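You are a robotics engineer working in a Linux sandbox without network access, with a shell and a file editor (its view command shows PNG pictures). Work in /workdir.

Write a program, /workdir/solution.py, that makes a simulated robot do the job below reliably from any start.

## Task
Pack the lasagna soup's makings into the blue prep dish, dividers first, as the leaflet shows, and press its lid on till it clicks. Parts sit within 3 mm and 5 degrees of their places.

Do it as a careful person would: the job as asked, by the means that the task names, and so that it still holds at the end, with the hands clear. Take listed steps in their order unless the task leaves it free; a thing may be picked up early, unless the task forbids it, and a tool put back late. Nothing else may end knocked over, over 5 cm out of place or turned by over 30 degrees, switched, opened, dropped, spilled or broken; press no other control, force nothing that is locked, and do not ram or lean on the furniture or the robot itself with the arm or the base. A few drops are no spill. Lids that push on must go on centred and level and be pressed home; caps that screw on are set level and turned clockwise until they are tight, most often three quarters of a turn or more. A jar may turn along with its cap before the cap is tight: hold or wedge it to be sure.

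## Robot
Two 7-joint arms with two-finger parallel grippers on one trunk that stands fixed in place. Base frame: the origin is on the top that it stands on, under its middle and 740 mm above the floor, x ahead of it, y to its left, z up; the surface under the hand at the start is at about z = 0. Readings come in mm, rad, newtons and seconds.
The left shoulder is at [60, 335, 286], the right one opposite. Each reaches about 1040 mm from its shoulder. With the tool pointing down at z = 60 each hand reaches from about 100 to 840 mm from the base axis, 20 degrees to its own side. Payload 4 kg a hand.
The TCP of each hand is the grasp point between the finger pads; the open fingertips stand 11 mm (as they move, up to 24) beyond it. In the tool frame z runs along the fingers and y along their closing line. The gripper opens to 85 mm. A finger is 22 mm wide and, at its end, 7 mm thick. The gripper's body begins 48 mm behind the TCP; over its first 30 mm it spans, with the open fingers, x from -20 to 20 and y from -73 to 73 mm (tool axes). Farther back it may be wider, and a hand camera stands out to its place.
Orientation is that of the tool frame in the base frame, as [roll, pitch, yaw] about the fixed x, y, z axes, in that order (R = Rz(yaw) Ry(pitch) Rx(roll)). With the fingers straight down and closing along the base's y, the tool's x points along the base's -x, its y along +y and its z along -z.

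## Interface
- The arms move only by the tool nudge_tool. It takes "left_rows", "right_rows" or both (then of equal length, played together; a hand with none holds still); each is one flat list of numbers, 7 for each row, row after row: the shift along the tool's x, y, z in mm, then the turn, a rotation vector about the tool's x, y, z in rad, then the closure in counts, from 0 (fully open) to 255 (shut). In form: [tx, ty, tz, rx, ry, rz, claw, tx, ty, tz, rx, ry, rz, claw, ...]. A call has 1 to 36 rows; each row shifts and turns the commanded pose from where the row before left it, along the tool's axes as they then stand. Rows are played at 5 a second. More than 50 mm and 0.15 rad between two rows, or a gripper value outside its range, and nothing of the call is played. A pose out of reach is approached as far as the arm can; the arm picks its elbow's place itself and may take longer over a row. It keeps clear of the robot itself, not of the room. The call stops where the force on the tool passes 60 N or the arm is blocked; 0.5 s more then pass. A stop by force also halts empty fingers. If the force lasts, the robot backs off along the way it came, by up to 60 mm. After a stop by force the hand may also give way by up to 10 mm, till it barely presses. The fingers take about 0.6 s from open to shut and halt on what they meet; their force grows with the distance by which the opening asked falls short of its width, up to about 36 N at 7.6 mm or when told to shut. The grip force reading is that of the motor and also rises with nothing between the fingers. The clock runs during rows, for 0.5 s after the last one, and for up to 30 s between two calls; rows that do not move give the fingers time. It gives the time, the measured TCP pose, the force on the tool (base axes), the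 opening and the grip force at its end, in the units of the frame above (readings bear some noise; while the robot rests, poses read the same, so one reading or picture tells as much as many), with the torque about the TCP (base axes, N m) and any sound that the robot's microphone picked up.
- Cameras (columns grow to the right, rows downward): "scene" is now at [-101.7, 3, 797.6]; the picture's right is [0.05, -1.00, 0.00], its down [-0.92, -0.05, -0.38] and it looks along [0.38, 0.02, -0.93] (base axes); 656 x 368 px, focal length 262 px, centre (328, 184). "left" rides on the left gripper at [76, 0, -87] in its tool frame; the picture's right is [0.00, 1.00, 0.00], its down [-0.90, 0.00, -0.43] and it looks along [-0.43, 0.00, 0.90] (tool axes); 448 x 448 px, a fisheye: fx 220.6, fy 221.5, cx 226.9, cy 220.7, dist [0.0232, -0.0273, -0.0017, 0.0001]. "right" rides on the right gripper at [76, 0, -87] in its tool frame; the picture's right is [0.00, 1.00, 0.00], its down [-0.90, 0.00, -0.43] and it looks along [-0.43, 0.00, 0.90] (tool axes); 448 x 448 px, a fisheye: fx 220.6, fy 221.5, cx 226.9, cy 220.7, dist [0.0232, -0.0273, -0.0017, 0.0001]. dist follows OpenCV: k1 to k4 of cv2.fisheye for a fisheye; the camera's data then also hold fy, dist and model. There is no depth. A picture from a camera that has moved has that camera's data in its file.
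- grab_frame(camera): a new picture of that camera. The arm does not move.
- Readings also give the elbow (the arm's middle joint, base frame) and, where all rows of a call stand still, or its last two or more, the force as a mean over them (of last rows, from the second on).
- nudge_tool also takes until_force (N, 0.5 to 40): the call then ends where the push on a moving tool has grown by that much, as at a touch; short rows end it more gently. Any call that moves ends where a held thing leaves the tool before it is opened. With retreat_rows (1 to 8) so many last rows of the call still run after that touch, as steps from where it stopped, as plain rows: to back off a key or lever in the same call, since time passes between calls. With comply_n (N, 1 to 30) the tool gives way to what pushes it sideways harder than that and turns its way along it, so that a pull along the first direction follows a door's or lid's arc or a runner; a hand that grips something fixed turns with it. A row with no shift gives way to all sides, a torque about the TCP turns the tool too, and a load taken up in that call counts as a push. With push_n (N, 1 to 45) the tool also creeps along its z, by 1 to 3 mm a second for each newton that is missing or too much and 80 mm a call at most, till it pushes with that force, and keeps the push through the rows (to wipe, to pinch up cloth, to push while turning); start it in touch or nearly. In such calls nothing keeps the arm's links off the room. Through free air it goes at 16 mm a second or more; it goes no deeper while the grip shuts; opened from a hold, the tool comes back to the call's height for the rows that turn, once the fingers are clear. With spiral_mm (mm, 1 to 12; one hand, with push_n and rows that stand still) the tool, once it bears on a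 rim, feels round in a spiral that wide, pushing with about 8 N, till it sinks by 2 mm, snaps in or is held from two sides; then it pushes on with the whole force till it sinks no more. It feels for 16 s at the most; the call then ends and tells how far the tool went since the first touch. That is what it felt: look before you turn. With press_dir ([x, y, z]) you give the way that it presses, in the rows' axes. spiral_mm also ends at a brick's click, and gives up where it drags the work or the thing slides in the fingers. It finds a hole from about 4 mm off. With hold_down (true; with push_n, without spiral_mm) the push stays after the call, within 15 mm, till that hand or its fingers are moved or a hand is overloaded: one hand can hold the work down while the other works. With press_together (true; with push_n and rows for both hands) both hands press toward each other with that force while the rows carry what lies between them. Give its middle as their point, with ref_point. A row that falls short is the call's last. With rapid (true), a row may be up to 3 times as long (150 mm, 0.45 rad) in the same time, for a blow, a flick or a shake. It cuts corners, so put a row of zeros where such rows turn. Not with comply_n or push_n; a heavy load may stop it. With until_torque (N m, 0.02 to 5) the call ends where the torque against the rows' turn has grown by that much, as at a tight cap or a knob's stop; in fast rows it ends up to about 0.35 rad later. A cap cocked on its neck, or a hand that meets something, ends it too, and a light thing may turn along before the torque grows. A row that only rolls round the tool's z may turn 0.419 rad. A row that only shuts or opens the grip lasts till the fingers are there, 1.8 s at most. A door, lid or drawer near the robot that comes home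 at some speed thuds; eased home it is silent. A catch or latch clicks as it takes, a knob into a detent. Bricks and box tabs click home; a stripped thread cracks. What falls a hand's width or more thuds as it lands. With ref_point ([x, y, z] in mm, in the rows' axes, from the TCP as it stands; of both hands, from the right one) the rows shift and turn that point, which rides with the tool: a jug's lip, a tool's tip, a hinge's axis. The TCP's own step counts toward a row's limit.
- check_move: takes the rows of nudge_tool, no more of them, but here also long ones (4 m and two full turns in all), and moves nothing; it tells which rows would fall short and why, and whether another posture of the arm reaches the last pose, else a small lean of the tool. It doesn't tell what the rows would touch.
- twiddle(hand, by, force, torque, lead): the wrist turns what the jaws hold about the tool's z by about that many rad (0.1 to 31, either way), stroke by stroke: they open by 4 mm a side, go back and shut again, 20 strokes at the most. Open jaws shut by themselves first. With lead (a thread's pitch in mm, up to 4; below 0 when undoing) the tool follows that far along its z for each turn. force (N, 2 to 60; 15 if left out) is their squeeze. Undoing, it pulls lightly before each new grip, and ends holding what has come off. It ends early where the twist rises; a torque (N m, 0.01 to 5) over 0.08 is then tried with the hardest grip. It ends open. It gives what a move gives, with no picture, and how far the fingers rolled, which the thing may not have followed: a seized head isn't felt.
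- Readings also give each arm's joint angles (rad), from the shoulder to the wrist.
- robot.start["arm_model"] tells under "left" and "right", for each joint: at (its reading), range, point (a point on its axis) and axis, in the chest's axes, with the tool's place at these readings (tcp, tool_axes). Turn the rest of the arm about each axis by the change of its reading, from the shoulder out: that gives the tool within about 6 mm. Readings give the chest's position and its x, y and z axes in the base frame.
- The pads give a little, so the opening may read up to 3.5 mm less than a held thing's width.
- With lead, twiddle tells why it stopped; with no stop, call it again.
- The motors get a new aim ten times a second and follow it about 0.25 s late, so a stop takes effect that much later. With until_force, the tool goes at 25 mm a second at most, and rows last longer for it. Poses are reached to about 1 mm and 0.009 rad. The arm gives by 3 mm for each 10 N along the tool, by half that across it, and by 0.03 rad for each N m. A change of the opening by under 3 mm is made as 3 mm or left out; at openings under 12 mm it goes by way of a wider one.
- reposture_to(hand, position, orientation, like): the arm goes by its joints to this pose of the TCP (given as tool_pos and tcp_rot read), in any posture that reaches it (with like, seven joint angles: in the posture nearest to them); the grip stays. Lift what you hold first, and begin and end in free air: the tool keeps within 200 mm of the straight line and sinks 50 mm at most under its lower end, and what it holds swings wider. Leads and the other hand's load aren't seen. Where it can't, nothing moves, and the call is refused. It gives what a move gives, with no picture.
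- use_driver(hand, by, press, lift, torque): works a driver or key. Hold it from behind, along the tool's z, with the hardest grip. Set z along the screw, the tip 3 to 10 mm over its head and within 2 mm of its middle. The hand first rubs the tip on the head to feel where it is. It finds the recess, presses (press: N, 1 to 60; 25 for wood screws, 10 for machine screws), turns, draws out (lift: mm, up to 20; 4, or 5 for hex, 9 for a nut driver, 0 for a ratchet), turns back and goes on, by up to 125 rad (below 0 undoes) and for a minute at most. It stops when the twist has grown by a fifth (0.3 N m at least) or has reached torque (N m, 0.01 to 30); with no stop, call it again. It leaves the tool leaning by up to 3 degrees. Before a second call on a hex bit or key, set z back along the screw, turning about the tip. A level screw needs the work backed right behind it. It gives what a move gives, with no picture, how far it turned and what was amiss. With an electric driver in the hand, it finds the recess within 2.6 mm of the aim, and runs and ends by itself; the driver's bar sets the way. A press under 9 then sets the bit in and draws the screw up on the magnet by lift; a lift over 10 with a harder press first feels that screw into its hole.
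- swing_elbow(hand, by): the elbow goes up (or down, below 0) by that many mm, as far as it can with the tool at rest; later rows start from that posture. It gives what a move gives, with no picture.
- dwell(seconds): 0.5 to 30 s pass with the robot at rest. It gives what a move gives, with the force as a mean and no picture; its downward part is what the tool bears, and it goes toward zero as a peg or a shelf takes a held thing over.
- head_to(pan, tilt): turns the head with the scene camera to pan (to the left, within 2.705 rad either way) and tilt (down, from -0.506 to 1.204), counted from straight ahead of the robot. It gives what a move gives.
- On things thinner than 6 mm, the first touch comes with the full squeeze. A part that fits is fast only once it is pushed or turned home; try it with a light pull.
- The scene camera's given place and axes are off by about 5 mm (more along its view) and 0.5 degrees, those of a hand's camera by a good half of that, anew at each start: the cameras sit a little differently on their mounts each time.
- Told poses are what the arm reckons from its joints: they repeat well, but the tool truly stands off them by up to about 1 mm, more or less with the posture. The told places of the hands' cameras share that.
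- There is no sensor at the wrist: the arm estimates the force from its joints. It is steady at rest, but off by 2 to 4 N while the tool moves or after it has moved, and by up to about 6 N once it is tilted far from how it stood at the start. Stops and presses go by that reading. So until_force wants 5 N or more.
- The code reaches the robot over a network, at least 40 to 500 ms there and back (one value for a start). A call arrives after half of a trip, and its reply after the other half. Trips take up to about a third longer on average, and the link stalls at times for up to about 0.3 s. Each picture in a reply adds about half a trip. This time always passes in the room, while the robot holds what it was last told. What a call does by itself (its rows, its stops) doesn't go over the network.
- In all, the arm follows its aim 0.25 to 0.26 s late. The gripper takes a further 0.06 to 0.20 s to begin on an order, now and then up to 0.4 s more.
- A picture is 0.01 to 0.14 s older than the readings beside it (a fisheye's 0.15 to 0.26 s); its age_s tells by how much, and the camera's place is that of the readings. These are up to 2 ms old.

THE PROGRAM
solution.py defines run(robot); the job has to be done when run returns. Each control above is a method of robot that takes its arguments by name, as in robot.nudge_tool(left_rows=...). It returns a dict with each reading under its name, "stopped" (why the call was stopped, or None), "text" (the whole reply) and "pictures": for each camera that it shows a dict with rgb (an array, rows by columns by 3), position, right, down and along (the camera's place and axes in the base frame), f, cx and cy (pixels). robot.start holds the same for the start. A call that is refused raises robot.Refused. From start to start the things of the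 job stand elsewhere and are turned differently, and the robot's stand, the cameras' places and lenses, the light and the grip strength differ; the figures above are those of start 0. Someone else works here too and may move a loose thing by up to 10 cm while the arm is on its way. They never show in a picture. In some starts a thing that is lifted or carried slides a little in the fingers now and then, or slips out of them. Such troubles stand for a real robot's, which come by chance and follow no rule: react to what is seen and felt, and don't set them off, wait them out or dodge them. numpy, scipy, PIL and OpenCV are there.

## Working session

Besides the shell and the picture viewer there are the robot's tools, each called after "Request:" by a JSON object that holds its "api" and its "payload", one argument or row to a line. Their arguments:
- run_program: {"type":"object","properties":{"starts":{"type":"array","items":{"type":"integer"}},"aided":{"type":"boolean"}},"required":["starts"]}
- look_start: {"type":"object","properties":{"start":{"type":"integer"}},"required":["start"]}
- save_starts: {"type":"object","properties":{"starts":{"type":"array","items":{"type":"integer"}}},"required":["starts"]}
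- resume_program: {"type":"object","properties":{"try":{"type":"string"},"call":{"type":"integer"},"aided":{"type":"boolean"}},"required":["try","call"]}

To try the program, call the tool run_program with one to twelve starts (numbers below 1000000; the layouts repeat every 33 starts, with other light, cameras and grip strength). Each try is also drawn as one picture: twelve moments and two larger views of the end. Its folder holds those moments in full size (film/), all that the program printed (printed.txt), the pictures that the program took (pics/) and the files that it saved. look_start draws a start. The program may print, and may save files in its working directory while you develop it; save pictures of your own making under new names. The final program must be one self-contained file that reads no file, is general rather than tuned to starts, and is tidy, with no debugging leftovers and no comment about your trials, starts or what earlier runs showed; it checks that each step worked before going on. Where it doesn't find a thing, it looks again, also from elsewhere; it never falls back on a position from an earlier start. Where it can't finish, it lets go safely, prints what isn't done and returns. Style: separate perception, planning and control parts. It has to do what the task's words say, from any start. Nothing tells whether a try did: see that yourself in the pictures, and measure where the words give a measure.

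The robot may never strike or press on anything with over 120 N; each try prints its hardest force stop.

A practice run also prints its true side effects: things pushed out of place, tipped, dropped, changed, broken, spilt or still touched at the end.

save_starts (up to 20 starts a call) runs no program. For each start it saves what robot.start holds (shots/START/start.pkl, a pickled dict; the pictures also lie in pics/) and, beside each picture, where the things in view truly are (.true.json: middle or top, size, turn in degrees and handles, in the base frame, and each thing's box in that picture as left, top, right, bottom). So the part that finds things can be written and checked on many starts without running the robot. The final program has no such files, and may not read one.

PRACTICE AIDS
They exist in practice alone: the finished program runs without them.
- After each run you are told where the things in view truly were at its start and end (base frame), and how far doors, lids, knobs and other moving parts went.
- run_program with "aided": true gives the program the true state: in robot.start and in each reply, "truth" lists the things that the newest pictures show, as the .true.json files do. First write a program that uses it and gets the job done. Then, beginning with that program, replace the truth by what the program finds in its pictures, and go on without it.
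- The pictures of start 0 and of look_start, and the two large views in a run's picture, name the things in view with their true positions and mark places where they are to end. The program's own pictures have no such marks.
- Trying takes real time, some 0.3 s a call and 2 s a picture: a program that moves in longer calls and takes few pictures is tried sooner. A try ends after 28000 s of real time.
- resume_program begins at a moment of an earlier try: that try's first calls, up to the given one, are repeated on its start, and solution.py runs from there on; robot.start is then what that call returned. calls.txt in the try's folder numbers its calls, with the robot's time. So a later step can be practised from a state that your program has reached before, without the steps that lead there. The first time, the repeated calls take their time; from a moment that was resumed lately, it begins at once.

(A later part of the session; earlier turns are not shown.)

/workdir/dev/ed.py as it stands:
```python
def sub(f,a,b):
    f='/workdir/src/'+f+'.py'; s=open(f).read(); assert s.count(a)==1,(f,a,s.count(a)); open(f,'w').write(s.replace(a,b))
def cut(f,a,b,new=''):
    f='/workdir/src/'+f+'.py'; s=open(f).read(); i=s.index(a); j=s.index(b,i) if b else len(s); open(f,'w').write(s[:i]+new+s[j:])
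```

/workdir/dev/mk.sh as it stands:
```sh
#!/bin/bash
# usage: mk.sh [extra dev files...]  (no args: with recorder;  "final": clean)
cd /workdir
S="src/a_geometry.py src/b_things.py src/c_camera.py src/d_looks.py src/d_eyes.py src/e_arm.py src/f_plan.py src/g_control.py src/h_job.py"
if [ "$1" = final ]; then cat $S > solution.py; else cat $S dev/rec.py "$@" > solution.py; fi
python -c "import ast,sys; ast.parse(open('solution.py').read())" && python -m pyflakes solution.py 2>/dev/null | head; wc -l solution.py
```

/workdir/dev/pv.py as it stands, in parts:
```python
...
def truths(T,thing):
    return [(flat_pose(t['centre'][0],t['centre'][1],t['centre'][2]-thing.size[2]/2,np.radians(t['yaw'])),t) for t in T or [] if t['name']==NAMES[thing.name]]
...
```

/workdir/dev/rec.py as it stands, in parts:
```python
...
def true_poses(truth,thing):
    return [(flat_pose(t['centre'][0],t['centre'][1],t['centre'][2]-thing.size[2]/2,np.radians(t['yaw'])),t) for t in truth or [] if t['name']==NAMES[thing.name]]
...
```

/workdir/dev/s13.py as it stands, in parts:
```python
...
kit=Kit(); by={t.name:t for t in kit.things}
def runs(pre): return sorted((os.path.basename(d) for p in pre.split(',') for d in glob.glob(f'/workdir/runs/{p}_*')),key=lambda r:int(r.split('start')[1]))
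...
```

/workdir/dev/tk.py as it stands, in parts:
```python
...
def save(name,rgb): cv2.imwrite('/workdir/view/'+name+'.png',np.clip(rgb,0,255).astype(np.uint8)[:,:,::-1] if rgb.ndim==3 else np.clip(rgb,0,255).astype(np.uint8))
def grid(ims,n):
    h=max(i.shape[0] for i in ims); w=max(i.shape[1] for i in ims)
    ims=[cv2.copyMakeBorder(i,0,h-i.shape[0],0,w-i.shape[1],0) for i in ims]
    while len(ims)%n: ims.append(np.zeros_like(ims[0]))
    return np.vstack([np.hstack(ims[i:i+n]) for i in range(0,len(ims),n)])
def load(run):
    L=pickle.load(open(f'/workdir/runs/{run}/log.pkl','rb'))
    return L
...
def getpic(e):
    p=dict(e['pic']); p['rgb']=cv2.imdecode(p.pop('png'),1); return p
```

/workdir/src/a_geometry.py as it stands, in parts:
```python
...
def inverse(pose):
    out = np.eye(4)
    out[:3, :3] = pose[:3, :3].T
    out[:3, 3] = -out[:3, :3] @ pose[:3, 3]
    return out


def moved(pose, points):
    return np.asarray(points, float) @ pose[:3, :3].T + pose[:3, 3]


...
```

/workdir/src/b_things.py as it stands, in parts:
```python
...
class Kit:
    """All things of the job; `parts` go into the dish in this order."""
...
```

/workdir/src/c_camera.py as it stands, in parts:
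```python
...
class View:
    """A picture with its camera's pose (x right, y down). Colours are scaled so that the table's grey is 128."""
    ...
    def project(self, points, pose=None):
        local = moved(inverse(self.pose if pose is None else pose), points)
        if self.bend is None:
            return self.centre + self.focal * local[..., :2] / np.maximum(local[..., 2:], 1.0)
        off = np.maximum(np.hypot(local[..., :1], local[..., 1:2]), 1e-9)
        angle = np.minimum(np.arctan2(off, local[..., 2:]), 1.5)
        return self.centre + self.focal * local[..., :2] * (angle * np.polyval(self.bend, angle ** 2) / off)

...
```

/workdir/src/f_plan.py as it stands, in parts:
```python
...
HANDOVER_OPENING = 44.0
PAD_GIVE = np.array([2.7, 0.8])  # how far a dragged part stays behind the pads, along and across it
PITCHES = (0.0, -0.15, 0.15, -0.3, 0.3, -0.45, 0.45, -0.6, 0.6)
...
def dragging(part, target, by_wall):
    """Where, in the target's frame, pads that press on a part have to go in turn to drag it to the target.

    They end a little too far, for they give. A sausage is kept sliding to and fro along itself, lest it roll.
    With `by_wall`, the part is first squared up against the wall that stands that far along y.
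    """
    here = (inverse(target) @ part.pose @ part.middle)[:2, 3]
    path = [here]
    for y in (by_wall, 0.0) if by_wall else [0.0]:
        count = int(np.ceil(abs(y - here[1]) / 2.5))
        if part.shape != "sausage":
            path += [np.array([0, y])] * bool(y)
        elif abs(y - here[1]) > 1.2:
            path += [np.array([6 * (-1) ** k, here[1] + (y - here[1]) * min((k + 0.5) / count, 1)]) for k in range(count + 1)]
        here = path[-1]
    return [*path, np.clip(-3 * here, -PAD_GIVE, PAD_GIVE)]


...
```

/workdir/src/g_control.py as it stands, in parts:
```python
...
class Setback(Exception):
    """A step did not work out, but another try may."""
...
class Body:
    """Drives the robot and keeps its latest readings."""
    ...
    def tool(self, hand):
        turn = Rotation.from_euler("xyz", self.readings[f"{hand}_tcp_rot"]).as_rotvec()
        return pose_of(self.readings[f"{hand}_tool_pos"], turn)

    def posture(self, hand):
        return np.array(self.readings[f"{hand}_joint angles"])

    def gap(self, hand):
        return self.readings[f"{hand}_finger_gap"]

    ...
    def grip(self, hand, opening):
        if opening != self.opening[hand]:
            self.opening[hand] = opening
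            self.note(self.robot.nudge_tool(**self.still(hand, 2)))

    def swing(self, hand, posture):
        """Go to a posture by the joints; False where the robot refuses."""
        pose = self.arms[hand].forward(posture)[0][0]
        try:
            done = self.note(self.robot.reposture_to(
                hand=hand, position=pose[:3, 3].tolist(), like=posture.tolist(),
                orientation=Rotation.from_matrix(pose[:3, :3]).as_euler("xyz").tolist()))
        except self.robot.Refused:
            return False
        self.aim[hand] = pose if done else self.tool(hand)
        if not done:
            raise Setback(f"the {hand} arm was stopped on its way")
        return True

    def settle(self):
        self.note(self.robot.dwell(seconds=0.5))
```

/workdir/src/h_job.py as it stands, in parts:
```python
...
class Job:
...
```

Request:
{"api": "run_program", "payload": {
  "starts": [27,29,31,32,12,26,4,9,104,105],
  "aided": true
}}

```text
start 27: the program ran to its end; ended at 351 s after 234 calls; force stops 0; side effects: none; picture: runs/039_start27/film.png
truly, at the start (base frame, mm): prep dish middle [298.0, -17.0, 29.0], turned -79.0 degrees; long divider middle [253.0, -317.0, 30.0], turned -113.0 degrees; short divider middle [209.0, -298.0, 30.0], turned -113.0 degrees; browned sausage middle [315.0, 375.0, 19.0], turned -90.0 degrees; browned sausage middle [365.0, 372.0, 19.0], turned -95.0 degrees; lasagna noodle bundle middle [320.0, 198.0, 13.0], turned -98.0 degrees; onion tub middle [189.0, 351.0, 21.0], turned -126.0 degrees; spinach tub middle [101.0, 21.0, 21.0], turned -133.0 degrees; dish lid middle [436.0, -400.0, 17.0], turned -4.0 degrees; leaflet middle [636.0, 3.0, 133.0], turned -85.0 degrees; oblong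 plate middle [340.0, 373.0, 6.0], turned -93.0 degrees; divider holder middle [231.0, -307.0, 10.0], turned -113.0 degrees
truly, at the end (base frame, mm): prep dish middle [299.0, -17.0, 29.0], turned -79.0 degrees; long divider middle [300.0, -17.0, 30.0], turned -79.0 degrees; short divider middle [305.0, -47.0, 30.0], turned -169.0 degrees; browned sausage middle [313.0, 24.0, 20.0], turned -79.0 degrees; browned sausage middle [345.0, 32.0, 20.0], turned -79.0 degrees; lasagna noodle bundle middle [255.0, 12.0, 19.0], turned -78.0 degrees; onion tub middle [350.0, -76.0, 27.0], turned -100.0 degrees; spinach tub middle [276.0, -91.0, 27.0], turned 160.0 degrees; dish lid middle [299.0, -17.0, 67.0], turned 101.0 degrees; leaflet middle [636.0, 3.0, 133.0], turned -85.0 degrees; divider holder middle [231.0, -307.0, 10.0], turned -113.0 degrees; oblong plate middle [340.0, 373.0, 6.0], turned -93.0 degrees
   eyes measure lid -> None pic 41
All is packed and the lid is on.
TRUE long(0.2,1.0,0|0,0) shor(0.2,-0.6,0|0,0) saus(-1.3,0.5,0|0,0) saus(0.4,-0.4,0|0,0) nood(1.1,0.3,0|1,0) onio(-0.8,0.3,0|0,0) spin(1.1,0.7,0|0,0) lid(0.0,0.0,0|0,0)
cpu 24 pics 47

start 29: the program ran to its end; ended at 391 s after 244 calls; force stops 0; side effects: none; picture: runs/039_start29/film.png
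truly, at the start (base frame, mm): prep dish middle [288.0, 120.0, 29.0], turned 151.0 degrees; long divider middle [197.0, -169.0, 30.0], turned -123.0 degrees; short divider middle [157.0, -143.0, 30.0], turned -123.0 degrees; browned sausage middle [480.0, 404.0, 19.0], turned -69.0 degrees; browned sausage middle [527.0, 420.0, 19.0], turned -74.0 degrees; lasagna noodle bundle middle [237.0, 328.0, 13.0], turned 155.0 degrees; onion tub middle [477.0, -103.0, 21.0], turned -144.0 degrees; spinach tub middle [490.0, 135.0, 21.0], turned -106.0 degrees; dish lid middle [488.0, -335.0, 17.0], turned 107.0 degrees; leaflet middle [688.0, 43.0, 133.0], turned -83.0 degrees; oblong plate middle [503.0, 412.0, 6.0], turned -72.0 degrees; divider holder middle [177.0, -156.0, 10.0], turned -123.0 degrees
truly, at the end (base frame, mm): prep dish middle [287.0, 120.0, 29.0], turned 151.0 degrees; long divider middle [287.0, 120.0, 30.0], turned 151.0 degrees; short divider middle [261.0, 134.0, 30.0], turned -119.0 degrees; browned sausage middle [293.0, 55.0, 20.0], turned 151.0 degrees; browned sausage middle [311.0, 82.0, 20.0], turned 151.0 degrees; lasagna noodle bundle middle [339.0, 134.0, 19.0], turned 150.0 degrees; onion tub middle [209.0, 120.0, 27.0], turned -128.0 degrees; spinach tub middle [246.0, 186.0, 27.0], turned -120.0 degrees; dish lid middle [287.0, 120.0, 67.0], turned 151.0 degrees; divider holder middle [177.0, -156.0, 10.0], turned -123.0 degrees; oblong plate middle [503.0, 412.0, 6.0], turned -72.0 degrees; leaflet middle [688.0, 43.0, 133.0], turned -83.0 degrees
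  > drag second sausage by [4.3 1.2] yaw 0 wall -0 call 114
   eyes measure onion tub -> None pic 31
All is packed and the lid is on.
TRUE long(0.0,0.0,0|0,0) shor(0.4,0.5,0|0,0) saus(1.2,-0.1,0|0,0) saus(-1.4,-0.4,0|0,0) nood(-0.7,0.5,0|-1,0) onio(0.3,0.0,0|0,0) spin(0.0,0.2,0|0,0) lid(0.0,0.0,0|0,0)
cpu 22 pics 48

start 31: the program ran to its end; ended at 350 s after 217 calls; force stops 0; side effects: none; picture: runs/039_start31/film.png
truly, at the start (base frame, mm): prep dish middle [350.0, -93.0, 29.0], turned 139.0 degrees; long divider middle [241.0, -359.0, 30.0], turned -123.0 degrees; short divider middle [200.0, -333.0, 30.0], turned -123.0 degrees; browned sausage middle [524.0, 219.0, 19.0], turned -70.0 degrees; browned sausage middle [572.0, 234.0, 19.0], turned -75.0 degrees; lasagna noodle bundle middle [172.0, 309.0, 13.0], turned -122.0 degrees; onion tub middle [194.0, 127.0, 21.0], turned -99.0 degrees; spinach tub middle [344.0, 212.0, 21.0], turned -164.0 degrees; dish lid middle [525.0, -531.0, 17.0], turned 112.0 degrees; leaflet middle [606.0, -117.0, 133.0], turned -90.0 degrees; oblong plate middle [548.0, 227.0, 6.0], turned -73.0 degrees; divider holder middle [221.0, -346.0, 10.0], turned -123.0 degrees
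truly, at the end (base frame, mm): prep dish middle [352.0, -94.0, 29.0], turned 138.0 degrees; long divider middle [352.0, -94.0, 30.0], turned 138.0 degrees; short divider middle [329.0, -74.0, 30.0], turned -132.0 degrees; browned sausage middle [344.0, -160.0, 20.0], turned -42.0 degrees; browned sausage middle [367.0, -137.0, 20.0], turned 139.0 degrees; lasagna noodle bundle middle [403.0, -91.0, 19.0], turned 139.0 degrees; onion tub middle [276.0, -76.0, 27.0], turned -155.0 degrees; spinach tub middle [326.0, -21.0, 27.0], turned -131.0 degrees; dish lid middle [352.0, -94.0, 67.0], turned 138.0 degrees; leaflet middle [606.0, -117.0, 133.0], turned -90.0 degrees; divider holder middle [220.0, -346.0, 10.0], turned -123.0 degrees; oblong plate middle [548.0, 227.0, 6.0], turned -73.0 degrees
All is packed and the lid is on.
TRUE long(0.0,0.0,0|0,0) shor(0.5,-0.5,0|0,0) saus(-0.2,0.4,0|0,0) saus(-1.9,-0.1,0|1,0) nood(2.1,1.6,0|1,0) onio(0.7,0.0,0|0,0) spin(0.9,0.7,0|0,0) lid(0.0,0.0,0|0,0)
cpu 20 pics 42

start 32: the program ran to its end; ended at 464 s after 298 calls; force stops 0; side effects: none; picture: runs/039_start32/film.png
truly, at the start (base frame, mm): prep dish middle [327.0, -44.0, 29.0], turned 168.0 degrees; long divider middle [258.0, -347.0, 30.0], turned -100.0 degrees; short divider middle [210.0, -339.0, 30.0], turned -100.0 degrees; browned sausage middle [396.0, 278.0, 19.0], turned -105.0 degrees; browned sausage middle [443.0, 262.0, 19.0], turned -110.0 degrees; lasagna noodle bundle middle [224.0, 195.0, 13.0], turned -5.0 degrees; onion tub middle [90.0, 232.0, 21.0], turned -142.0 degrees; spinach tub middle [147.0, 117.0, 21.0], turned -168.0 degrees; dish lid middle [476.0, -355.0, 17.0], turned -173.0 degrees; leaflet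 middle [674.0, -17.0, 133.0], turned -82.0 degrees; oblong plate middle [420.0, 270.0, 6.0], turned -108.0 degrees; divider holder middle [234.0, -343.0, 10.0], turned -100.0 degrees
truly, at the end (base frame, mm): prep dish middle [328.0, -44.0, 29.0], turned 168.0 degrees; long divider middle [328.0, -44.0, 30.0], turned 168.0 degrees; short divider middle [299.0, -37.0, 30.0], turned -102.0 degrees; browned sausage middle [362.0, -73.0, 20.0], turned 168.0 degrees; browned sausage middle [353.0, -104.0, 20.0], turned 168.0 degrees; lasagna noodle bundle middle [372.0, -15.0, 19.0], turned -13.0 degrees; onion tub middle [253.0, -66.0, 27.0], turned 101.0 degrees; spinach tub middle [270.0, 7.0, 27.0], turned 135.0 degrees; dish lid middle [328.0, -44.0, 67.0], turned 168.0 degrees; leaflet middle [674.0, -17.0, 133.0], turned -82.0 degrees; divider holder middle [234.0, -343.0, 10.0], turned -100.0 degrees; oblong plate middle [420.0, 270.0, 6.0], turned -108.0 degrees
long divider: it is not in the fingers
  > found long divider at [ 257. -352.   30.] tilt 0 (true [ 0. -0.  0.] tilt 0) pic 7
  > drag first sausage by [ 2.7 -0.2] yaw -1 wall 0 call 117
  > drag first sausage by [-1.7  1.7] yaw -0 wall 0 call 126
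  > drag second sausage by [2.2 0.2] yaw 0 wall -0 call 160
noodle bundle: it is not in the fingers
  > found noodle bundle at [223. 202.  13.] tilt 0 (true [ 1. -0.  0.] tilt 0) pic 36
All is packed and the lid is on.
TRUE long(0.0,0.0,0|0,0) shor(-0.8,0.2,0|0,0) saus(1.1,-0.5,0|0,0) saus(-1.3,-0.7,0|0,0) nood(1.0,0.5,0|-1,0) onio(1.2,-0.1,0|0,0) spin(-0.3,0.6,0|0,0) lid(0.0,0.0,0|0,0)
cpu 33 pics 57

start 12: the program ran to its end; ended at 446 s after 246 calls; force stops 0; side effects: none; picture: runs/039_start12/film.png
truly, at the start (base frame, mm): prep dish middle [147.0, 74.0, 29.0], turned -87.0 degrees; long divider middle [251.0, -328.0, 30.0], turned -117.0 degrees; short divider middle [209.0, -306.0, 30.0], turned -117.0 degrees; browned sausage middle [438.0, 357.0, 19.0], turned -121.0 degrees; browned sausage middle [480.0, 329.0, 19.0], turned -126.0 degrees; lasagna noodle bundle middle [147.0, 428.0, 13.0], turned 163.0 degrees; onion tub middle [382.0, 76.0, 21.0], turned -4.0 degrees; spinach tub middle [245.0, 259.0, 21.0], turned 109.0 degrees; dish lid middle [481.0, -363.0, 17.0], turned 9.0 degrees; leaflet middle [614.0, 2.0, 133.0], turned -93.0 degrees; oblong plate middle [459.0, 343.0, 6.0], turned -124.0 degrees; divider holder middle [230.0, -317.0, 10.0], turned -117.0 degrees
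truly, at the end (base frame, mm): prep dish middle [147.0, 73.0, 29.0], turned -87.0 degrees; long divider middle [147.0, 73.0, 30.0], turned -87.0 degrees; short divider middle [149.0, 43.0, 30.0], turned -177.0 degrees; browned sausage middle [167.0, 112.0, 20.0], turned 93.0 degrees; browned sausage middle [200.0, 113.0, 20.0], turned -87.0 degrees; lasagna noodle bundle middle [106.0, 109.0, 19.0], turned 93.0 degrees; onion tub middle [189.0, 7.0, 27.0], turned 14.0 degrees; spinach tub middle [113.0, 3.0, 27.0], turned 38.0 degrees; dish lid middle [147.0, 73.0, 67.0], turned 93.0 degrees; divider holder middle [230.0, -317.0, 10.0], turned -117.0 degrees
   eyes search  -> False pic 0
  > found noodle bundle at [147. 428.  13.] tilt 0 (true [0. 0. 0.] tilt 0) pic 25
All is packed and the lid is on.
TRUE long(0.0,0.0,0|0,0) shor(0.4,-0.1,0|0,0) saus(0.8,1.0,0|0,0) saus(0.1,0.0,0|0,0) nood(-0.1,-1.1,0|0,0) onio(-0.3,0.4,0|0,0) spin(0.4,0.2,0|0,0) lid(0.0,0.0,0|0,0)
cpu 26 pics 48

start 26: the program ran to its end; ended at 448 s after 261 calls; force stops 0; side effects: none; picture: runs/039_start26/film.png
truly, at the start (base frame, mm): prep dish middle [366.0, 200.0, 29.0], turned -174.0 degrees; long divider middle [180.0, -179.0, 30.0], turned -113.0 degrees; short divider middle [136.0, -161.0, 30.0], turned -113.0 degrees; browned sausage middle [370.0, 442.0, 19.0], turned -78.0 degrees; browned sausage middle [420.0, 450.0, 19.0], turned -83.0 degrees; lasagna noodle bundle middle [110.0, 446.0, 13.0], turned -161.0 degrees; onion tub middle [242.0, 348.0, 21.0], turned -146.0 degrees; spinach tub middle [275.0, 21.0, 21.0], turned 113.0 degrees; dish lid middle [470.0, -269.0, 17.0], turned -21.0 degrees; oblong plate middle [395.0, 446.0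, 6.0], turned -81.0 degrees; leaflet middle [647.0, 127.0, 133.0], turned -88.0 degrees; divider holder middle [158.0, -170.0, 10.0], turned -113.0 degrees
truly, at the end (base frame, mm): prep dish middle [366.0, 197.0, 29.0], turned -174.0 degrees; long divider middle [366.0, 197.0, 30.0], turned -174.0 degrees; short divider middle [336.0, 194.0, 30.0], turned -84.0 degrees; browned sausage middle [406.0, 179.0, 20.0], turned -173.0 degrees; browned sausage middle [410.0, 148.0, 20.0], turned -173.0 degrees; lasagna noodle bundle middle [401.0, 238.0, 19.0], turned -173.0 degrees; onion tub middle [303.0, 153.0, 27.0], turned -157.0 degrees; spinach tub middle [294.0, 228.0, 27.0], turned 74.0 degrees; dish lid middle [366.0, 197.0, 67.0], turned 6.0 degrees; leaflet middle [647.0, 127.0, 133.0], turned -88.0 degrees; oblong plate middle [395.0, 446.0, 6.0], turned -81.0 degrees
   eyes search  -> False pic 0
  > found noodle bundle at [111. 446.  13.] tilt 0 (true [-1.  0.  0.] tilt 0) pic 26
  > drag noodle bundle by [-3.7  0.4] yaw 1 wall 0 call 160
  > drag noodle bundle by [ 2.9 -1.5] yaw 0 wall 0 call 169
All is packed and the lid is on.
TRUE long(0.0,0.0,0|0,0) shor(-0.2,-0.1,0|-0,0) saus(-0.6,-0.7,0|1,0) saus(0.1,0.1,0|1,0) nood(-1.1,0.9,0|1,0) onio(0.1,-1.1,0|0,0) spin(0.0,-0.5,0|0,0) lid(0.0,0.0,0|0,0)
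cpu 24 pics 49

start 4: the program ran to its end; ended at 497 s after 296 calls; force stops 0; side effects: none; picture: runs/039_start4/film.png
truly, at the start (base frame, mm): prep dish middle [306.0, 160.0, 29.0], turned 178.0 degrees; long divider middle [246.0, -202.0, 30.0], turned -105.0 degrees; short divider middle [199.0, -189.0, 30.0], turned -105.0 degrees; browned sausage middle [324.0, 459.0, 19.0], turned -107.0 degrees; browned sausage middle [371.0, 442.0, 19.0], turned -112.0 degrees; lasagna noodle bundle middle [81.0, 462.0, 13.0], turned 47.0 degrees; onion tub middle [80.0, 217.0, 21.0], turned 79.0 degrees; spinach tub middle [194.0, 321.0, 21.0], turned -73.0 degrees; dish lid middle [415.0, -222.0, 17.0], turned -102.0 degrees; oblong plate middle [348.0, 450.0, 6.0], turned -110.0 degrees; divider holder middle [222.0, -196.0, 10.0], turned -105.0 degrees; leaflet middle [657.0, 73.0, 133.0], turned -91.0 degrees
truly, at the end (base frame, mm): prep dish middle [306.0, 160.0, 29.0], turned 178.0 degrees; long divider middle [306.0, 160.0, 30.0], turned 178.0 degrees; short divider middle [276.0, 161.0, 30.0], turned -92.0 degrees; browned sausage middle [344.0, 137.0, 20.0], turned 178.0 degrees; browned sausage middle [340.0, 104.0, 20.0], turned 178.0 degrees; lasagna noodle bundle middle [346.0, 196.0, 19.0], turned -2.0 degrees; onion tub middle [237.0, 125.0, 27.0], turned -28.0 degrees; spinach tub middle [239.0, 200.0, 27.0], turned -59.0 degrees; dish lid middle [306.0, 160.0, 67.0], turned -2.0 degrees; oblong plate middle [348.0, 450.0, 6.0], turned -110.0 degrees; leaflet middle [657.0, 73.0, 133.0], turned -91.0 degrees; divider holder middle [222.0, -196.0, 10.0], turned -105.0 degrees
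   eyes search  -> False pic 0
first sausage: it is not in the fingers
  > found first sausage at [339. 105.  20.] tilt 0 (true [ 1. -1.  0.] tilt 0) in dish [-36.  54.  20.] pic 18
  > found noodle bundle at [ 81. 462.  13.] tilt 0 (true [-0.  0.  0.] tilt 0) pic 31
lid: the right arm was stopped on its way
  > found lid at [ 420. -121.   16.] tilt 0 (true [ 0. -0.  1.] tilt 0) pic 55
All is packed and the lid is on.
TRUE long(-0.0,-0.0,0|0,0) shor(0.0,-0.0,0|0,0) saus(2.1,0.8,0|0,0) saus(-0.8,-0.3,0|0,0) nood(-0.7,0.6,0|0,0) onio(0.2,-0.6,0|0,0) spin(0.5,0.0,0|0,0) lid(-0.0,-0.0,0|0,0)
cpu 38 pics 61

start 9: the program ran to its end; ended at 468 s after 229 calls; force stops 0; side effects: none; picture: runs/039_start9/film.png
truly, at the start (base frame, mm): prep dish middle [271.0, 12.0, 29.0], turned -100.0 degrees; long divider middle [257.0, -256.0, 30.0], turned -56.0 degrees; short divider middle [218.0, -283.0, 30.0], turned -56.0 degrees; browned sausage middle [434.0, 303.0, 19.0], turned -96.0 degrees; browned sausage middle [484.0, 295.0, 19.0], turned -101.0 degrees; lasagna noodle bundle middle [304.0, 469.0, 13.0], turned -141.0 degrees; onion tub middle [189.0, 337.0, 21.0], turned 178.0 degrees; spinach tub middle [486.0, 60.0, 21.0], turned -29.0 degrees; dish lid middle [555.0, -292.0, 17.0], turned -65.0 degrees; divider holder middle [238.0, -269.0, 10.0], turned -56.0 degrees; oblong plate middle [459.0, 299.0, 6.0], turned -99.0 degrees; leaflet middle [679.0, 79.0, 133.0], turned -90.0 degrees
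truly, at the end (base frame, mm): prep dish middle [270.0, 10.0, 29.0], turned -100.0 degrees; long divider middle [270.0, 10.0, 30.0], turned -100.0 degrees; short divider middle [265.0, -20.0, 30.0], turned -10.0 degrees; browned sausage middle [330.0, 37.0, 20.0], turned -101.0 degrees; browned sausage middle [298.0, 44.0, 20.0], turned -100.0 degrees; lasagna noodle bundle middle [239.0, 54.0, 19.0], turned 80.0 degrees; onion tub middle [295.0, -63.0, 27.0], turned -177.0 degrees; spinach tub middle [221.0, -50.0, 27.0], turned 36.0 degrees; dish lid middle [270.0, 10.0, 67.0], turned -100.0 degrees; divider holder middle [238.0, -269.0, 10.0], turned -56.0 degrees; oblong plate middle [459.0, 299.0, 6.0], turned -99.0 degrees; leaflet middle [679.0, 79.0, 133.0], turned -90.0 degrees
  > drag noodle bundle by [3.9 0.6] yaw -0 wall 0 call 132
  > drag noodle bundle by [-2.4 -0.3] yaw -0 wall 0 call 141
All is packed and the lid is on.
TRUE long(0.0,0.0,0|0,0) shor(0.3,-0.4,0|0,1) saus(1.0,0.4,0|-1,0) saus(-0.3,-0.3,0|0,0) nood(0.1,-0.2,0|0,0) onio(0.2,-0.8,0|0,0) spin(-0.2,0.4,0|0,0) lid(0.0,0.0,0|0,0)
cpu 22 pics 44

start 104: the program ran to its end; ended at 371 s after 246 calls; force stops 0; side effects: none; picture: runs/039_start104/film.png
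truly, at the start (base frame, mm): prep dish middle [408.0, -68.0, 29.0], turned -76.0 degrees; long divider middle [176.0, -206.0, 30.0], turned -77.0 degrees; short divider middle [129.0, -217.0, 30.0], turned -77.0 degrees; browned sausage middle [466.0, 272.0, 19.0], turned -83.0 degrees; browned sausage middle [515.0, 275.0, 19.0], turned -88.0 degrees; lasagna noodle bundle middle [227.0, 308.0, 13.0], turned -138.0 degrees; onion tub middle [232.0, -16.0, 21.0], turned 80.0 degrees; spinach tub middle [105.0, 141.0, 21.0], turned 56.0 degrees; dish lid middle [382.0, -376.0, 17.0], turned 115.0 degrees; oblong plate middle [490.0, 273.0, 6.0], turned -86.0 degrees; leaflet middle [679.0, -98.0, 133.0], turned -80.0 degrees
truly, at the end (base frame, mm): prep dish middle [409.0, -69.0, 29.0], turned -76.0 degrees; long divider middle [409.0, -69.0, 30.0], turned -76.0 degrees; short divider middle [416.0, -98.0, 30.0], turned 14.0 degrees; browned sausage middle [453.0, -19.0, 20.0], turned -76.0 degrees; browned sausage middle [421.0, -25.0, 20.0], turned -76.0 degrees; lasagna noodle bundle middle [363.0, -41.0, 19.0], turned 105.0 degrees; onion tub middle [462.0, -125.0, 27.0], turned 79.0 degrees; spinach tub middle [388.0, -142.0, 27.0], turned 54.0 degrees; dish lid middle [409.0, -69.0, 67.0], turned 104.0 degrees; leaflet middle [679.0, -98.0, 133.0], turned -80.0 degrees; divider holder middle [153.0, -212.0, 10.0], turned -77.0 degrees; oblong plate middle [490.0, 273.0, 6.0], turned -86.0 degrees
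   heard thud call 120
noodle bundle: the right arm was stopped on its way
  > found noodle bundle at [283. 257.  13.] tilt 0 (true [-1. -1.  0.] tilt 0) pic 27
  > drag noodle bundle by [-0.6  2.1] yaw 1 wall 0 call 158
All is packed and the lid is on.
TRUE long(0.0,0.0,0|0,0) shor(-0.2,0.2,0|0,0) saus(0.1,0.8,0|0,0) saus(-1.8,0.3,0|0,0) nood(-0.3,0.1,0|1,0) onio(-0.5,-0.7,0|0,0) spin(-1.6,1.6,0|0,0) lid(0.0,0.0,0|0,0)
cpu 26 pics 49

start 105: the program ran to its end; ended at 581 s after 335 calls; force stops 0; side effects: none; picture: runs/039_start105/film.png
truly, at the start (base frame, mm): prep dish middle [405.0, 32.0, 29.0], turned 103.0 degrees; long divider middle [228.0, -247.0, 30.0], turned -120.0 degrees; short divider middle [186.0, -223.0, 30.0], turned -120.0 degrees; browned sausage middle [514.0, 395.0, 19.0], turned -110.0 degrees; browned sausage middle [560.0, 375.0, 19.0], turned -115.0 degrees; lasagna noodle bundle middle [342.0, 293.0, 13.0], turned 49.0 degrees; onion tub middle [518.0, 209.0, 21.0], turned -107.0 degrees; spinach tub middle [234.0, 65.0, 21.0], turned -143.0 degrees; dish lid middle [428.0, -381.0, 17.0], turned 77.0 degrees; leaflet middle [673.0, 47.0, 133.0], turned -88.0 degrees; divider holder middle [207.0, -235.0, 10.0], turned -120.0 degrees; oblong plate middle [537.0, 385.0, 6.0], turned -113.0 degrees
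truly, at the end (base frame, mm): prep dish middle [404.0, 34.0, 29.0], turned 103.0 degrees; long divider middle [404.0, 34.0, 30.0], turned 103.0 degrees; short divider middle [397.0, 64.0, 30.0], turned -167.0 degrees; browned sausage middle [360.0, -16.0, 20.0], turned 103.0 degrees; browned sausage middle [391.0, -8.0, 20.0], turned -76.0 degrees; lasagna noodle bundle middle [450.0, 5.0, 19.0], turned -77.0 degrees; onion tub middle [351.0, 91.0, 27.0], turned -139.0 degrees; spinach tub middle [424.0, 109.0, 27.0], turned -144.0 degrees; dish lid middle [404.0, 34.0, 67.0], turned 104.0 degrees; leaflet middle [673.0, 47.0, 133.0], turned -88.0 degrees; divider holder middle [207.0, -235.0, 10.0], turned -120.0 degrees; oblong plate middle [537.0, 385.0, 6.0], turned -113.0 degrees
  > square long divider call 34
first sausage: the left arm was stopped on its way
  > found first sausage at [438. 100.  46.] tilt 43 (true [1. 1. 1.] tilt 105) in dish [ 56. -50.  46.] pic 20
  > rescue first sausage at [438. 100.  46.] tilt 43 (true [1. 1. 1.] tilt 105) in dish [ 56. -50.  46.] call 111
lid: it is not in the fingers
  > found lid at [ 429. -380.   16.] tilt 0 (true [ 1. -0.  0.] tilt 0) pic 52
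lid: it is not in the fingers
  > found lid at [ 427. -380.   16.] tilt 0 (true [ 1. -0.  0.] tilt 0) pic 59
All is packed and the lid is on.
TRUE long(0.0,0.0,0|0,0) shor(0.1,-0.8,0|0,0) saus(-0.8,0.1,-4|0,108) saus(0.0,0.1,0|1,0) nood(-0.6,-0.3,0|0,0) onio(-1.0,0.2,0|0,0) spin(1.6,0.8,0|0,0) lid(0.0,0.0,0|1,0)
cpu 44 pics 65
```

```bash
cd /workdir; cat dev/v7.py | head -40; cat dev/ds.py | head -60; python - <<'E'
import pickle,glob,collections
# sausage tilts over time in all recorded runs
for f in sorted(glob.glob('runs/0[23]*/rec.pkl')):
    try: d=pickle.load(open(f,'rb'))
    except Exception as e: continue
    seq=[]
    for n,kw,r in d['calls']:
        t=[x['tilt'] for x in r.get('truth',[]) if x['name']=='browned sausage']
        if t and max(t)>4:
            if not seq or abs(seq[-1]-max(t))>4: seq.append(max(t))
    last=[x['tilt'] for x in [r for n,kw,r in d['calls'] if 'truth' in r][-1]['truth'] if x['name']=='browned sausage'] if any('truth' in r for n,kw,r in d['calls']) else None
    if seq and max(seq)>12: print(f[5:-8],seq,'end',last)
E
```

```text
from ds import *
loadsrc(globals(),'f_plan')
ims=[]
for run,e,p,eyes,kit,t,v,load in replay(sys.argv[1],['measure_in_dish'],sys.argv[2:]):
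    q,T=true_near(p,t,kit.goal(t))
    if q is None or apart(q,kit.goal(t))[0]>8: continue
    bl=eyes.blockers(t,v); f=eyes.fit(t,v,kit.goal(t),bl,3.0,0.02)
    if f.support<0.62:
        print(run,e['pic'],t.name,round(f.support,2),round(f.seen,2),'eye',moved(inverse(kit.goal(t)),v.eye).round())
        im=overlay(v,OUTLINES[t.shape],f.pose,bl,f=4,gain=1.2); s=380/max(im.shape[:2]); ims.append(cv2.resize(im,None,fx=s,fy=s))
save('a',grid(ims[:8],3))
from s9 import *
from s13 import runs
def replay(pre,kinds,shapes=None):
    """yield run,event,pic,eyes,kit,thing,view,load with the kit as it stood at the picture"""
    for run in runs(pre):
        R=rec(run); b=B(run); kit=Kit(); eyes=None; by={t.name:t for t in kit.things}
        for e in R['events']:
            t=by.get(e['name'])
            if t is None or e['kind'] not in kinds or (shapes and t.shape not in shapes): continue
            if eyes is None: eyes=Eyes(b,kit,R['start']['pictures'])
            p=R['pics'][e['pic']]; b.readings=p['readings']
            for n,(pose,packed) in p['kit'].items(): by[n].pose,by[n].packed=pose,packed
            for f in R['events']:
                if f is e: break
                if f['pic']==e['pic'] and f['kind']=='follow' and f['name']=='prep dish': kit.note(kit.dish,f['pose'])
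            load=p['load'] and NS(part=by[p['load'][0]],hand=p['load'][1],grip=p['load'][2])
            yield run,e,p,eyes,kit,t,eyes.view(p['camera'],getpic(p)),load
def true_near(p,t,ref):
    tr=truths(p['truth'],t)
    if not tr: return None,None
    q,T=min(tr,key=lambda x:apart(x[0],ref)[0]); return t.nearest_alike(q,ref),T
024_start101 [5, 11, 17, 22, 28, 34, 39, 45, 39, 6, 11, 17, 23, 28, 34, 40, 45, 39, 6, 11, 17, 23, 28, 34, 39, 45, 39, 6, 11, 17, 23, 28, 34, 40, 45, 40, 6, 11, 17, 23, 28, 34, 40, 45, 40] end [36, 0]
024_start102 [6, 11, 17, 23, 28, 34, 40, 46, 40, 6, 11, 17, 23, 29, 34, 40, 46, 40, 5, 11, 17, 22, 28, 34, 39, 45, 40, 5, 11, 17, 23, 28, 34, 40, 46, 40, 6, 12, 17, 23, 29, 34, 40, 45, 40, 6, 11, 17, 22, 28, 33, 39, 45, 39] end [0, 0]
024_start103 [6, 12, 18, 23, 29, 35, 40, 46, 5, 11, 17, 22, 28, 34, 40, 45, 31] end [0, 0]
024_start105 [6, 11, 17, 23, 28, 34, 39, 45, 37, 6, 12, 18, 23, 29, 34, 41, 46, 32, 49, 37, 45, 37] end [37, 0]
028_start105 [180] end [180, 0]
029_start4 [6, 40] end [3, 36]
029_start9 [6, 12, 5, 12, 7, 13, 5, 12, 7, 13, 5, 12, 5, 12, 6] end [0, 0]
031_start25 [176] end [0, 180]
031_start8 [6, 72, 78, 73] end [72, 0]
039_start105 [105, 110] end [108, 0]
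039_start27 [6, 13, 5] end [0, 0]
```

```bash
cd /workdir/dev; cat s9.py | head -50; python - <<'E'
from ds import *
R=rec('039_start105')
for i,p in enumerate(R['pics']):
    if 17<=i<=40: print(i,p['call'],p['camera'],p['load'] and p['load'][0],[(x['tilt']) for x in p['truth'] if x['name']=='browned sausage'],end=' | ')
E
```

```text
from pv import *
class B:
    def __init__(s,run): R=rec(run); s.arms=armsof(R['start']); s.readings=R['start']
    def tool(s,h): return toolof(s.readings,h)
    def posture(s,h): return np.array(s.readings[h+'_joint angles'])
    def gap(s,h): return s.readings[h+'_finger_gap']
from types import SimpleNamespace as NS
def states(kinds,shapes=None,runs=RUNS):
    for run in runs:
        R=rec(run); b=B(run); kit=Kit(); eyes=Eyes(b,kit,R['start']['pictures']); by={t.name:t for t in kit.things}; done=set()
        for e in R['events']:
            t=by[e['name']]
            if e['kind'] not in kinds or (shapes and t.shape not in shapes) or (e['pic'],t.name) in done: continue
            done.add((e['pic'],t.name)); p=R['pics'][e['pic']]; b.readings=p['readings']
            for n,(pose,packed) in p['kit'].items(): by[n].pose,by[n].packed=pose,packed
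            load=p['load'] and NS(part=by[p['load'][0]],hand=p['load'][1],grip=p['load'][2])
            yield run,e,p,eyes,kit,t,eyes.view(p['camera'],getpic(p)),load
if __name__=='__main__':
    E={}
    for run,e,p,eyes,kit,t,v,load in states(['follow'],sys.argv[1:]):
        tr=truths(p['truth'],t)
        if not tr: continue
        t0=time.time(); c=eyes.candidates(t,v,around(e['guess'],130),load); dt=time.time()-t0
        def err(q): return min(np.linalg.norm((q-x)[:2,3]) for x,_ in tr)
        good=[x for x in c if err(x[1])<10]; bad=[x for x in c if err(x[1])>35]
        if not good: print('MISS',run,e['pic'],t.name,[(round(s,2),round(err(q))) for s,q in c]); continue
        f=eyes.fit(t,v,good[0][1],eyes.blockers(t,v,load))
        if err(f.pose)>2.5 or f.support<.6: print('off',run,e['pic'],t.name,round(err(good[0][1]),1),round(err(f.pose),1),round(f.support,2),round(f.seen,2))
        fb=eyes.fit(t,v,bad[0][1],eyes.blockers(t,v,load)) if bad else None
        E.setdefault(t.shape+('+'+load.part.shape if load else ''),[]).append([good[0][0],bad[0][0] if bad else 0,err(good[0][1]),err(f.pose),f.support,f.seen,fb.support if fb else 0,dt])
    for k,a in E.items(): a=np.array(a); print(k,len(a),'min',a.min(0),'max',a.max(0))
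17 102 left None [105, 0] | 18 105 left None [105, 0] | 19 108 left None [105, 0] | 20 111 left None [105, 0] | 21 128 left None [108, 0] | 22 131 left None [108, 0] | 23 136 left first sausage [108, 0] | 24 140 left first sausage [108, 0] | 25 146 left None [108, 0] | 26 151 left None [108, 0] | 27 154 left None [108, 0] | 28 159 left second sausage [108, 5] | 29 163 left second sausage [108, 5] | 30 169 left None [108, 0] | 31 177 right None [108, 0] | 32 180 right None [108, 0] | 33 185 right noodle bundle [108, 0] | 34 189 right noodle bundle [108, 0] | 35 195 right None [108, 0] | 36 203 left None [108, 0] | 37 206 left None [108, 0] | 38 211 left onion tub [108, 0] | 39 215 left onion tub [108, 0] | 40 221 left None [108, 0] | 
```

```bash
cd /workdir/dev; python - <<'E'
from ds import *
R=rec('039_start105')
ims=[]
for i in (22,23,24,28,29,30):
    p=R['pics'][i]; rgb=getpic(p)['rgb']
    v=View(getpic(p))
    s=[x for x in p['truth'] if x['name']=='browned sausage']
    x=s[0] if i<28 else s[1]
    uv=v.project(np.array(x['centre'],float)).astype(int)
    c=np.pad(rgb,((100,100),(100,100),(0,0)))[uv[1]:uv[1]+200,uv[0]:uv[0]+200]
    ims.append(cv2.resize(np.clip(c*1.4,0,255).astype(np.uint8),None,fx=2.2,fy=2.2,interpolation=cv2.INTER_CUBIC))
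save('a',grid(ims,3))
E
```

```text
(no output)
```

View /workdir/view/a.png

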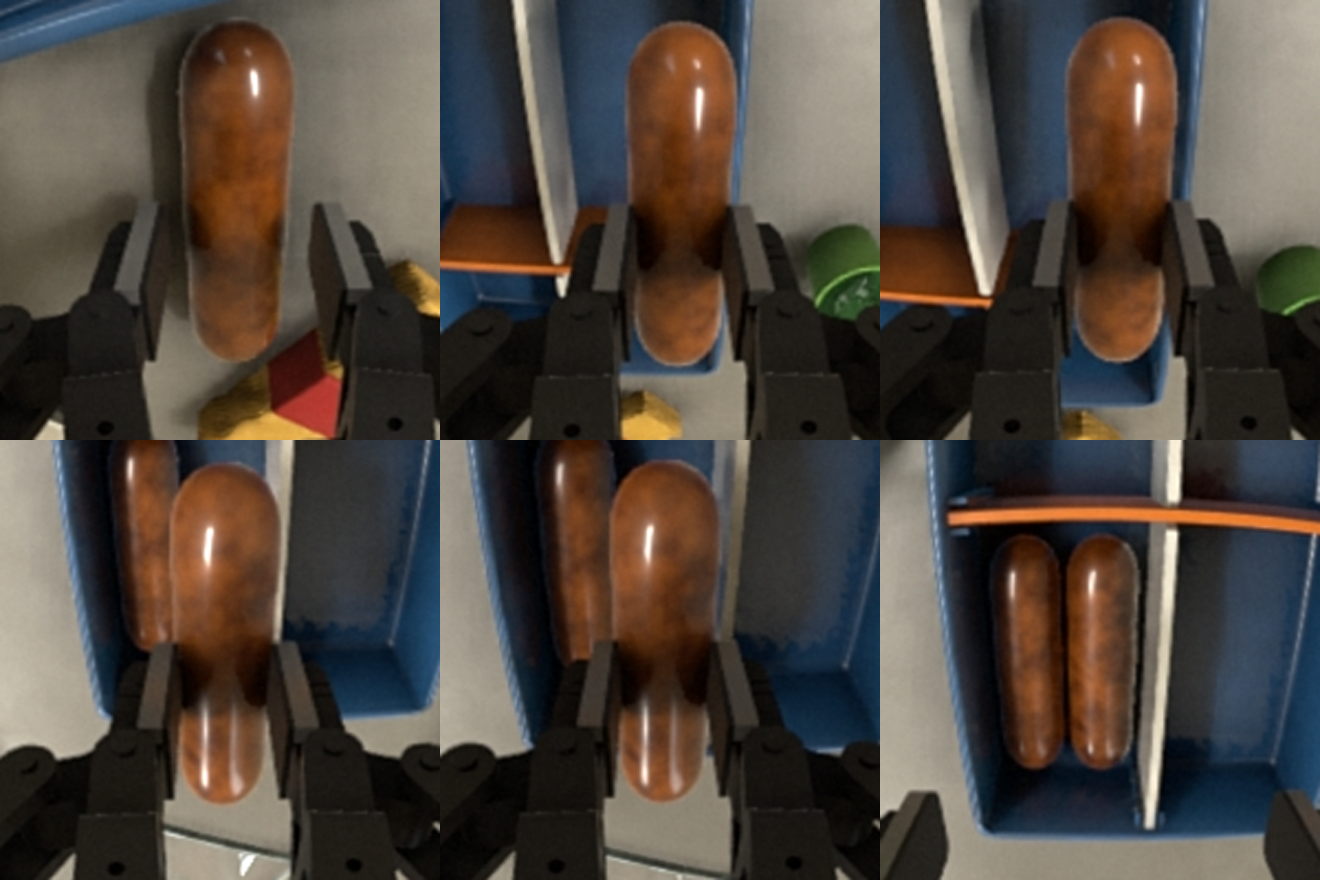

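```bash
cd /workdir/dev; cat > drags.py <<'E'
from ds import *
import re
np.set_printoptions(precision=1,suppress=True,linewidth=170)
for run in [r for pre in sys.argv[1:] for r in runs(pre)]:
    R=rec(run); txt=open(f'/workdir/runs/{run}/printed.txt').read(); kit=Kit(); by={t.name:t for t in kit.things}
    for m in re.finditer(r'> drag (.*?) by \[(.*?)\] yaw (\S+) wall (\S+) call (\d+)',txt):
        t=by[m[1]]; c=int(m[5])
        def tru(i):
            T=R['calls'][i][2].get('truth'); D=truths(T,kit.dish)[0][0]
            return min(((inverse(D@t.place)@q)[:2,3] for q,_ in truths(T,t)),key=np.linalg.norm)
        ev=[e for e in R['events'] if e['kind']=='measure_in_dish' and e['name']==t.name and R['pics'][e['pic']]['call']>c]
        e=ev[0]; c2=R['pics'][e['pic']]['call']
        dish=[f for f in R['events'] if f['pic']==e['pic'] and f['kind']=='follow'][-1]['pose']
        after=None if e['result'] is None else (inverse(dish@t.place)@e['result'])[:2,3]
        seg=[r for n,kw,r in R['calls'][c:c2]]
        h=[kw['hand'] for n,kw,r in R['calls'][c:c2] if n=='reposture_to'] or ['left']
        fz=max(max(r.get(k+'_contact_force',[0,0,0])[2] for k in('left','right')) for r in seg)
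        print(run,t.shape,'meas',m[2],'true',tru(c-1),'-> true',tru(c2-1),'meas',after,'fz',fz)
E
python drags.py 036 038 039
```

```text
036_start16 sausage meas 3.1 0.1 true [ 2.8 -0.9] -> true [-2.2 -1.1] meas [-1.  1.] fz 8.1
038_start8 noodles meas -2.3 -0.3 true [-1.9 -0.6] -> true [2.6 0.1] meas [ 2.  -0.9] fz 6.9
038_start8 noodles meas  2.  -0.9 true [2.6 0.1] -> true [-1.3  1.3] meas [-1.1  0.3] fz 7.5
038_start10 noodles meas  2.3 -1.3 true [ 3.1 -2.4] -> true [-0.3 -1. ] meas [-1.  -1.2] fz 6.6
038_start28 noodles meas  0.5 -2.4 true [ 0.2 -2.4] -> true [-1.3 -0.7] meas [-0.9 -1.5] fz 7.6
039_start9 noodles meas 3.9 0.6 true [4.  0.5] -> true [-1.9 -0.5] meas [-2.4 -0.3] fz 7.7
039_start9 noodles meas -2.4 -0.3 true [-1.9 -0.5] -> true [1. 0.] meas [0.2 0. ] fz 9.0
039_start26 noodles meas -3.7  0.4 true [-2.2 -0. ] -> true [ 3.7 -1.6] meas [ 2.9 -1.5] fz 8.6
039_start26 noodles meas  2.9 -1.5 true [ 3.7 -1.6] -> true [-1.1  0.9] meas [-1.3  0.9] fz 9.7
039_start29 sausage meas 4.3 1.2 true [3.4 1.1] -> true [-1.4 -0.4] meas [-1.3  0.1] fz 8.0
039_start32 sausage meas  2.7 -0.2 true [ 2.  -0.3] -> true [-2.3  0.8] meas [-1.7  1.7] fz 6.1
039_start32 sausage meas -1.7  1.7 true [-2.3  0.8] -> true [ 2.  -0.3] meas [1.9 0.6] fz 8.8
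039_start32 sausage meas 2.2 0.2 true [ 0.7 -0.3] -> true [-1.3 -0.7] meas [-0.5  0.1] fz 7.5
039_start104 noodles meas -0.6  2.1 true [-1.   1.4] -> true [-0.3  0.1] meas [0.  0.6] fz 9.2
```

```bash
cd /workdir; python - <<'E'
import sys; sys.path.insert(0,'dev')
from ed import *
sub('f_plan','''PAD_GIVE = np.array([2.7, 0.8])  # how far a dragged part stays behind the pads, along and across it''','''PAD_GIVE = 1.0  # how far a dragged part stays behind the pads''')
sub('f_plan','np.clip(-3 * here, -PAD_GIVE, PAD_GIVE)','np.clip(-here, -PAD_GIVE, PAD_GIVE)')
sub('g_control','''raise Setback(f"the {hand} arm was stopped on its way")''','''raise Setback(f"the {hand} arm was stopped on its way ({self.readings['stopped']})")''')
E
cat > dev/drop.py <<'E'

# ---- practice only: let go of things on their way
DROP=dict(long=.5,short=.5,sausage=.5,noodles=.6,onion=.6,spinach=.6,lid=.5)
_swing=Body.swing; _carry=Job.carry; _fetch=Job.fetch
ARMED=[None]; DONE=set(); RNG=[]
def fetch(self,part):
    _fetch(self,part)
    if not RNG: RNG.append(np.random.default_rng(int(REC.start['pictures']['scene']['rgb'].sum())))
    if part.name not in DONE:
        DONE.add(part.name)
        if RNG[0].random()<DROP[part.shape]: ARMED[0]=part
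Job.fetch=fetch
def swing(self,hand,posture):
    J=REC.job
    if ARMED[0] is not None and J.load and J.load.hand==hand:
        part,ARMED[0]=ARMED[0],None; f=min(RNG[0].uniform(.3,1.1),1); q=self.posture(hand)
        _swing(self,hand,q+f*(posture-q)); o=self.opening[hand]
        self.grip(hand,min(self.gap(hand)+25,85)); self.settle(); self.grip(hand,o); self.settle()
        D=true_poses(REC.truth,J.kit.dish); c=moved(inverse(J.kit.dish.pose),self.tool(hand)[:3,3])
        print('  DROP',part.name,'at dish',c.round(),'call',len(REC.calls))
        raise Setback('induced')
    return _swing(self,hand,posture)
Body.swing=swing
E
dev/mk.sh dev/drop.py
```

```text
2208 solution.py
```

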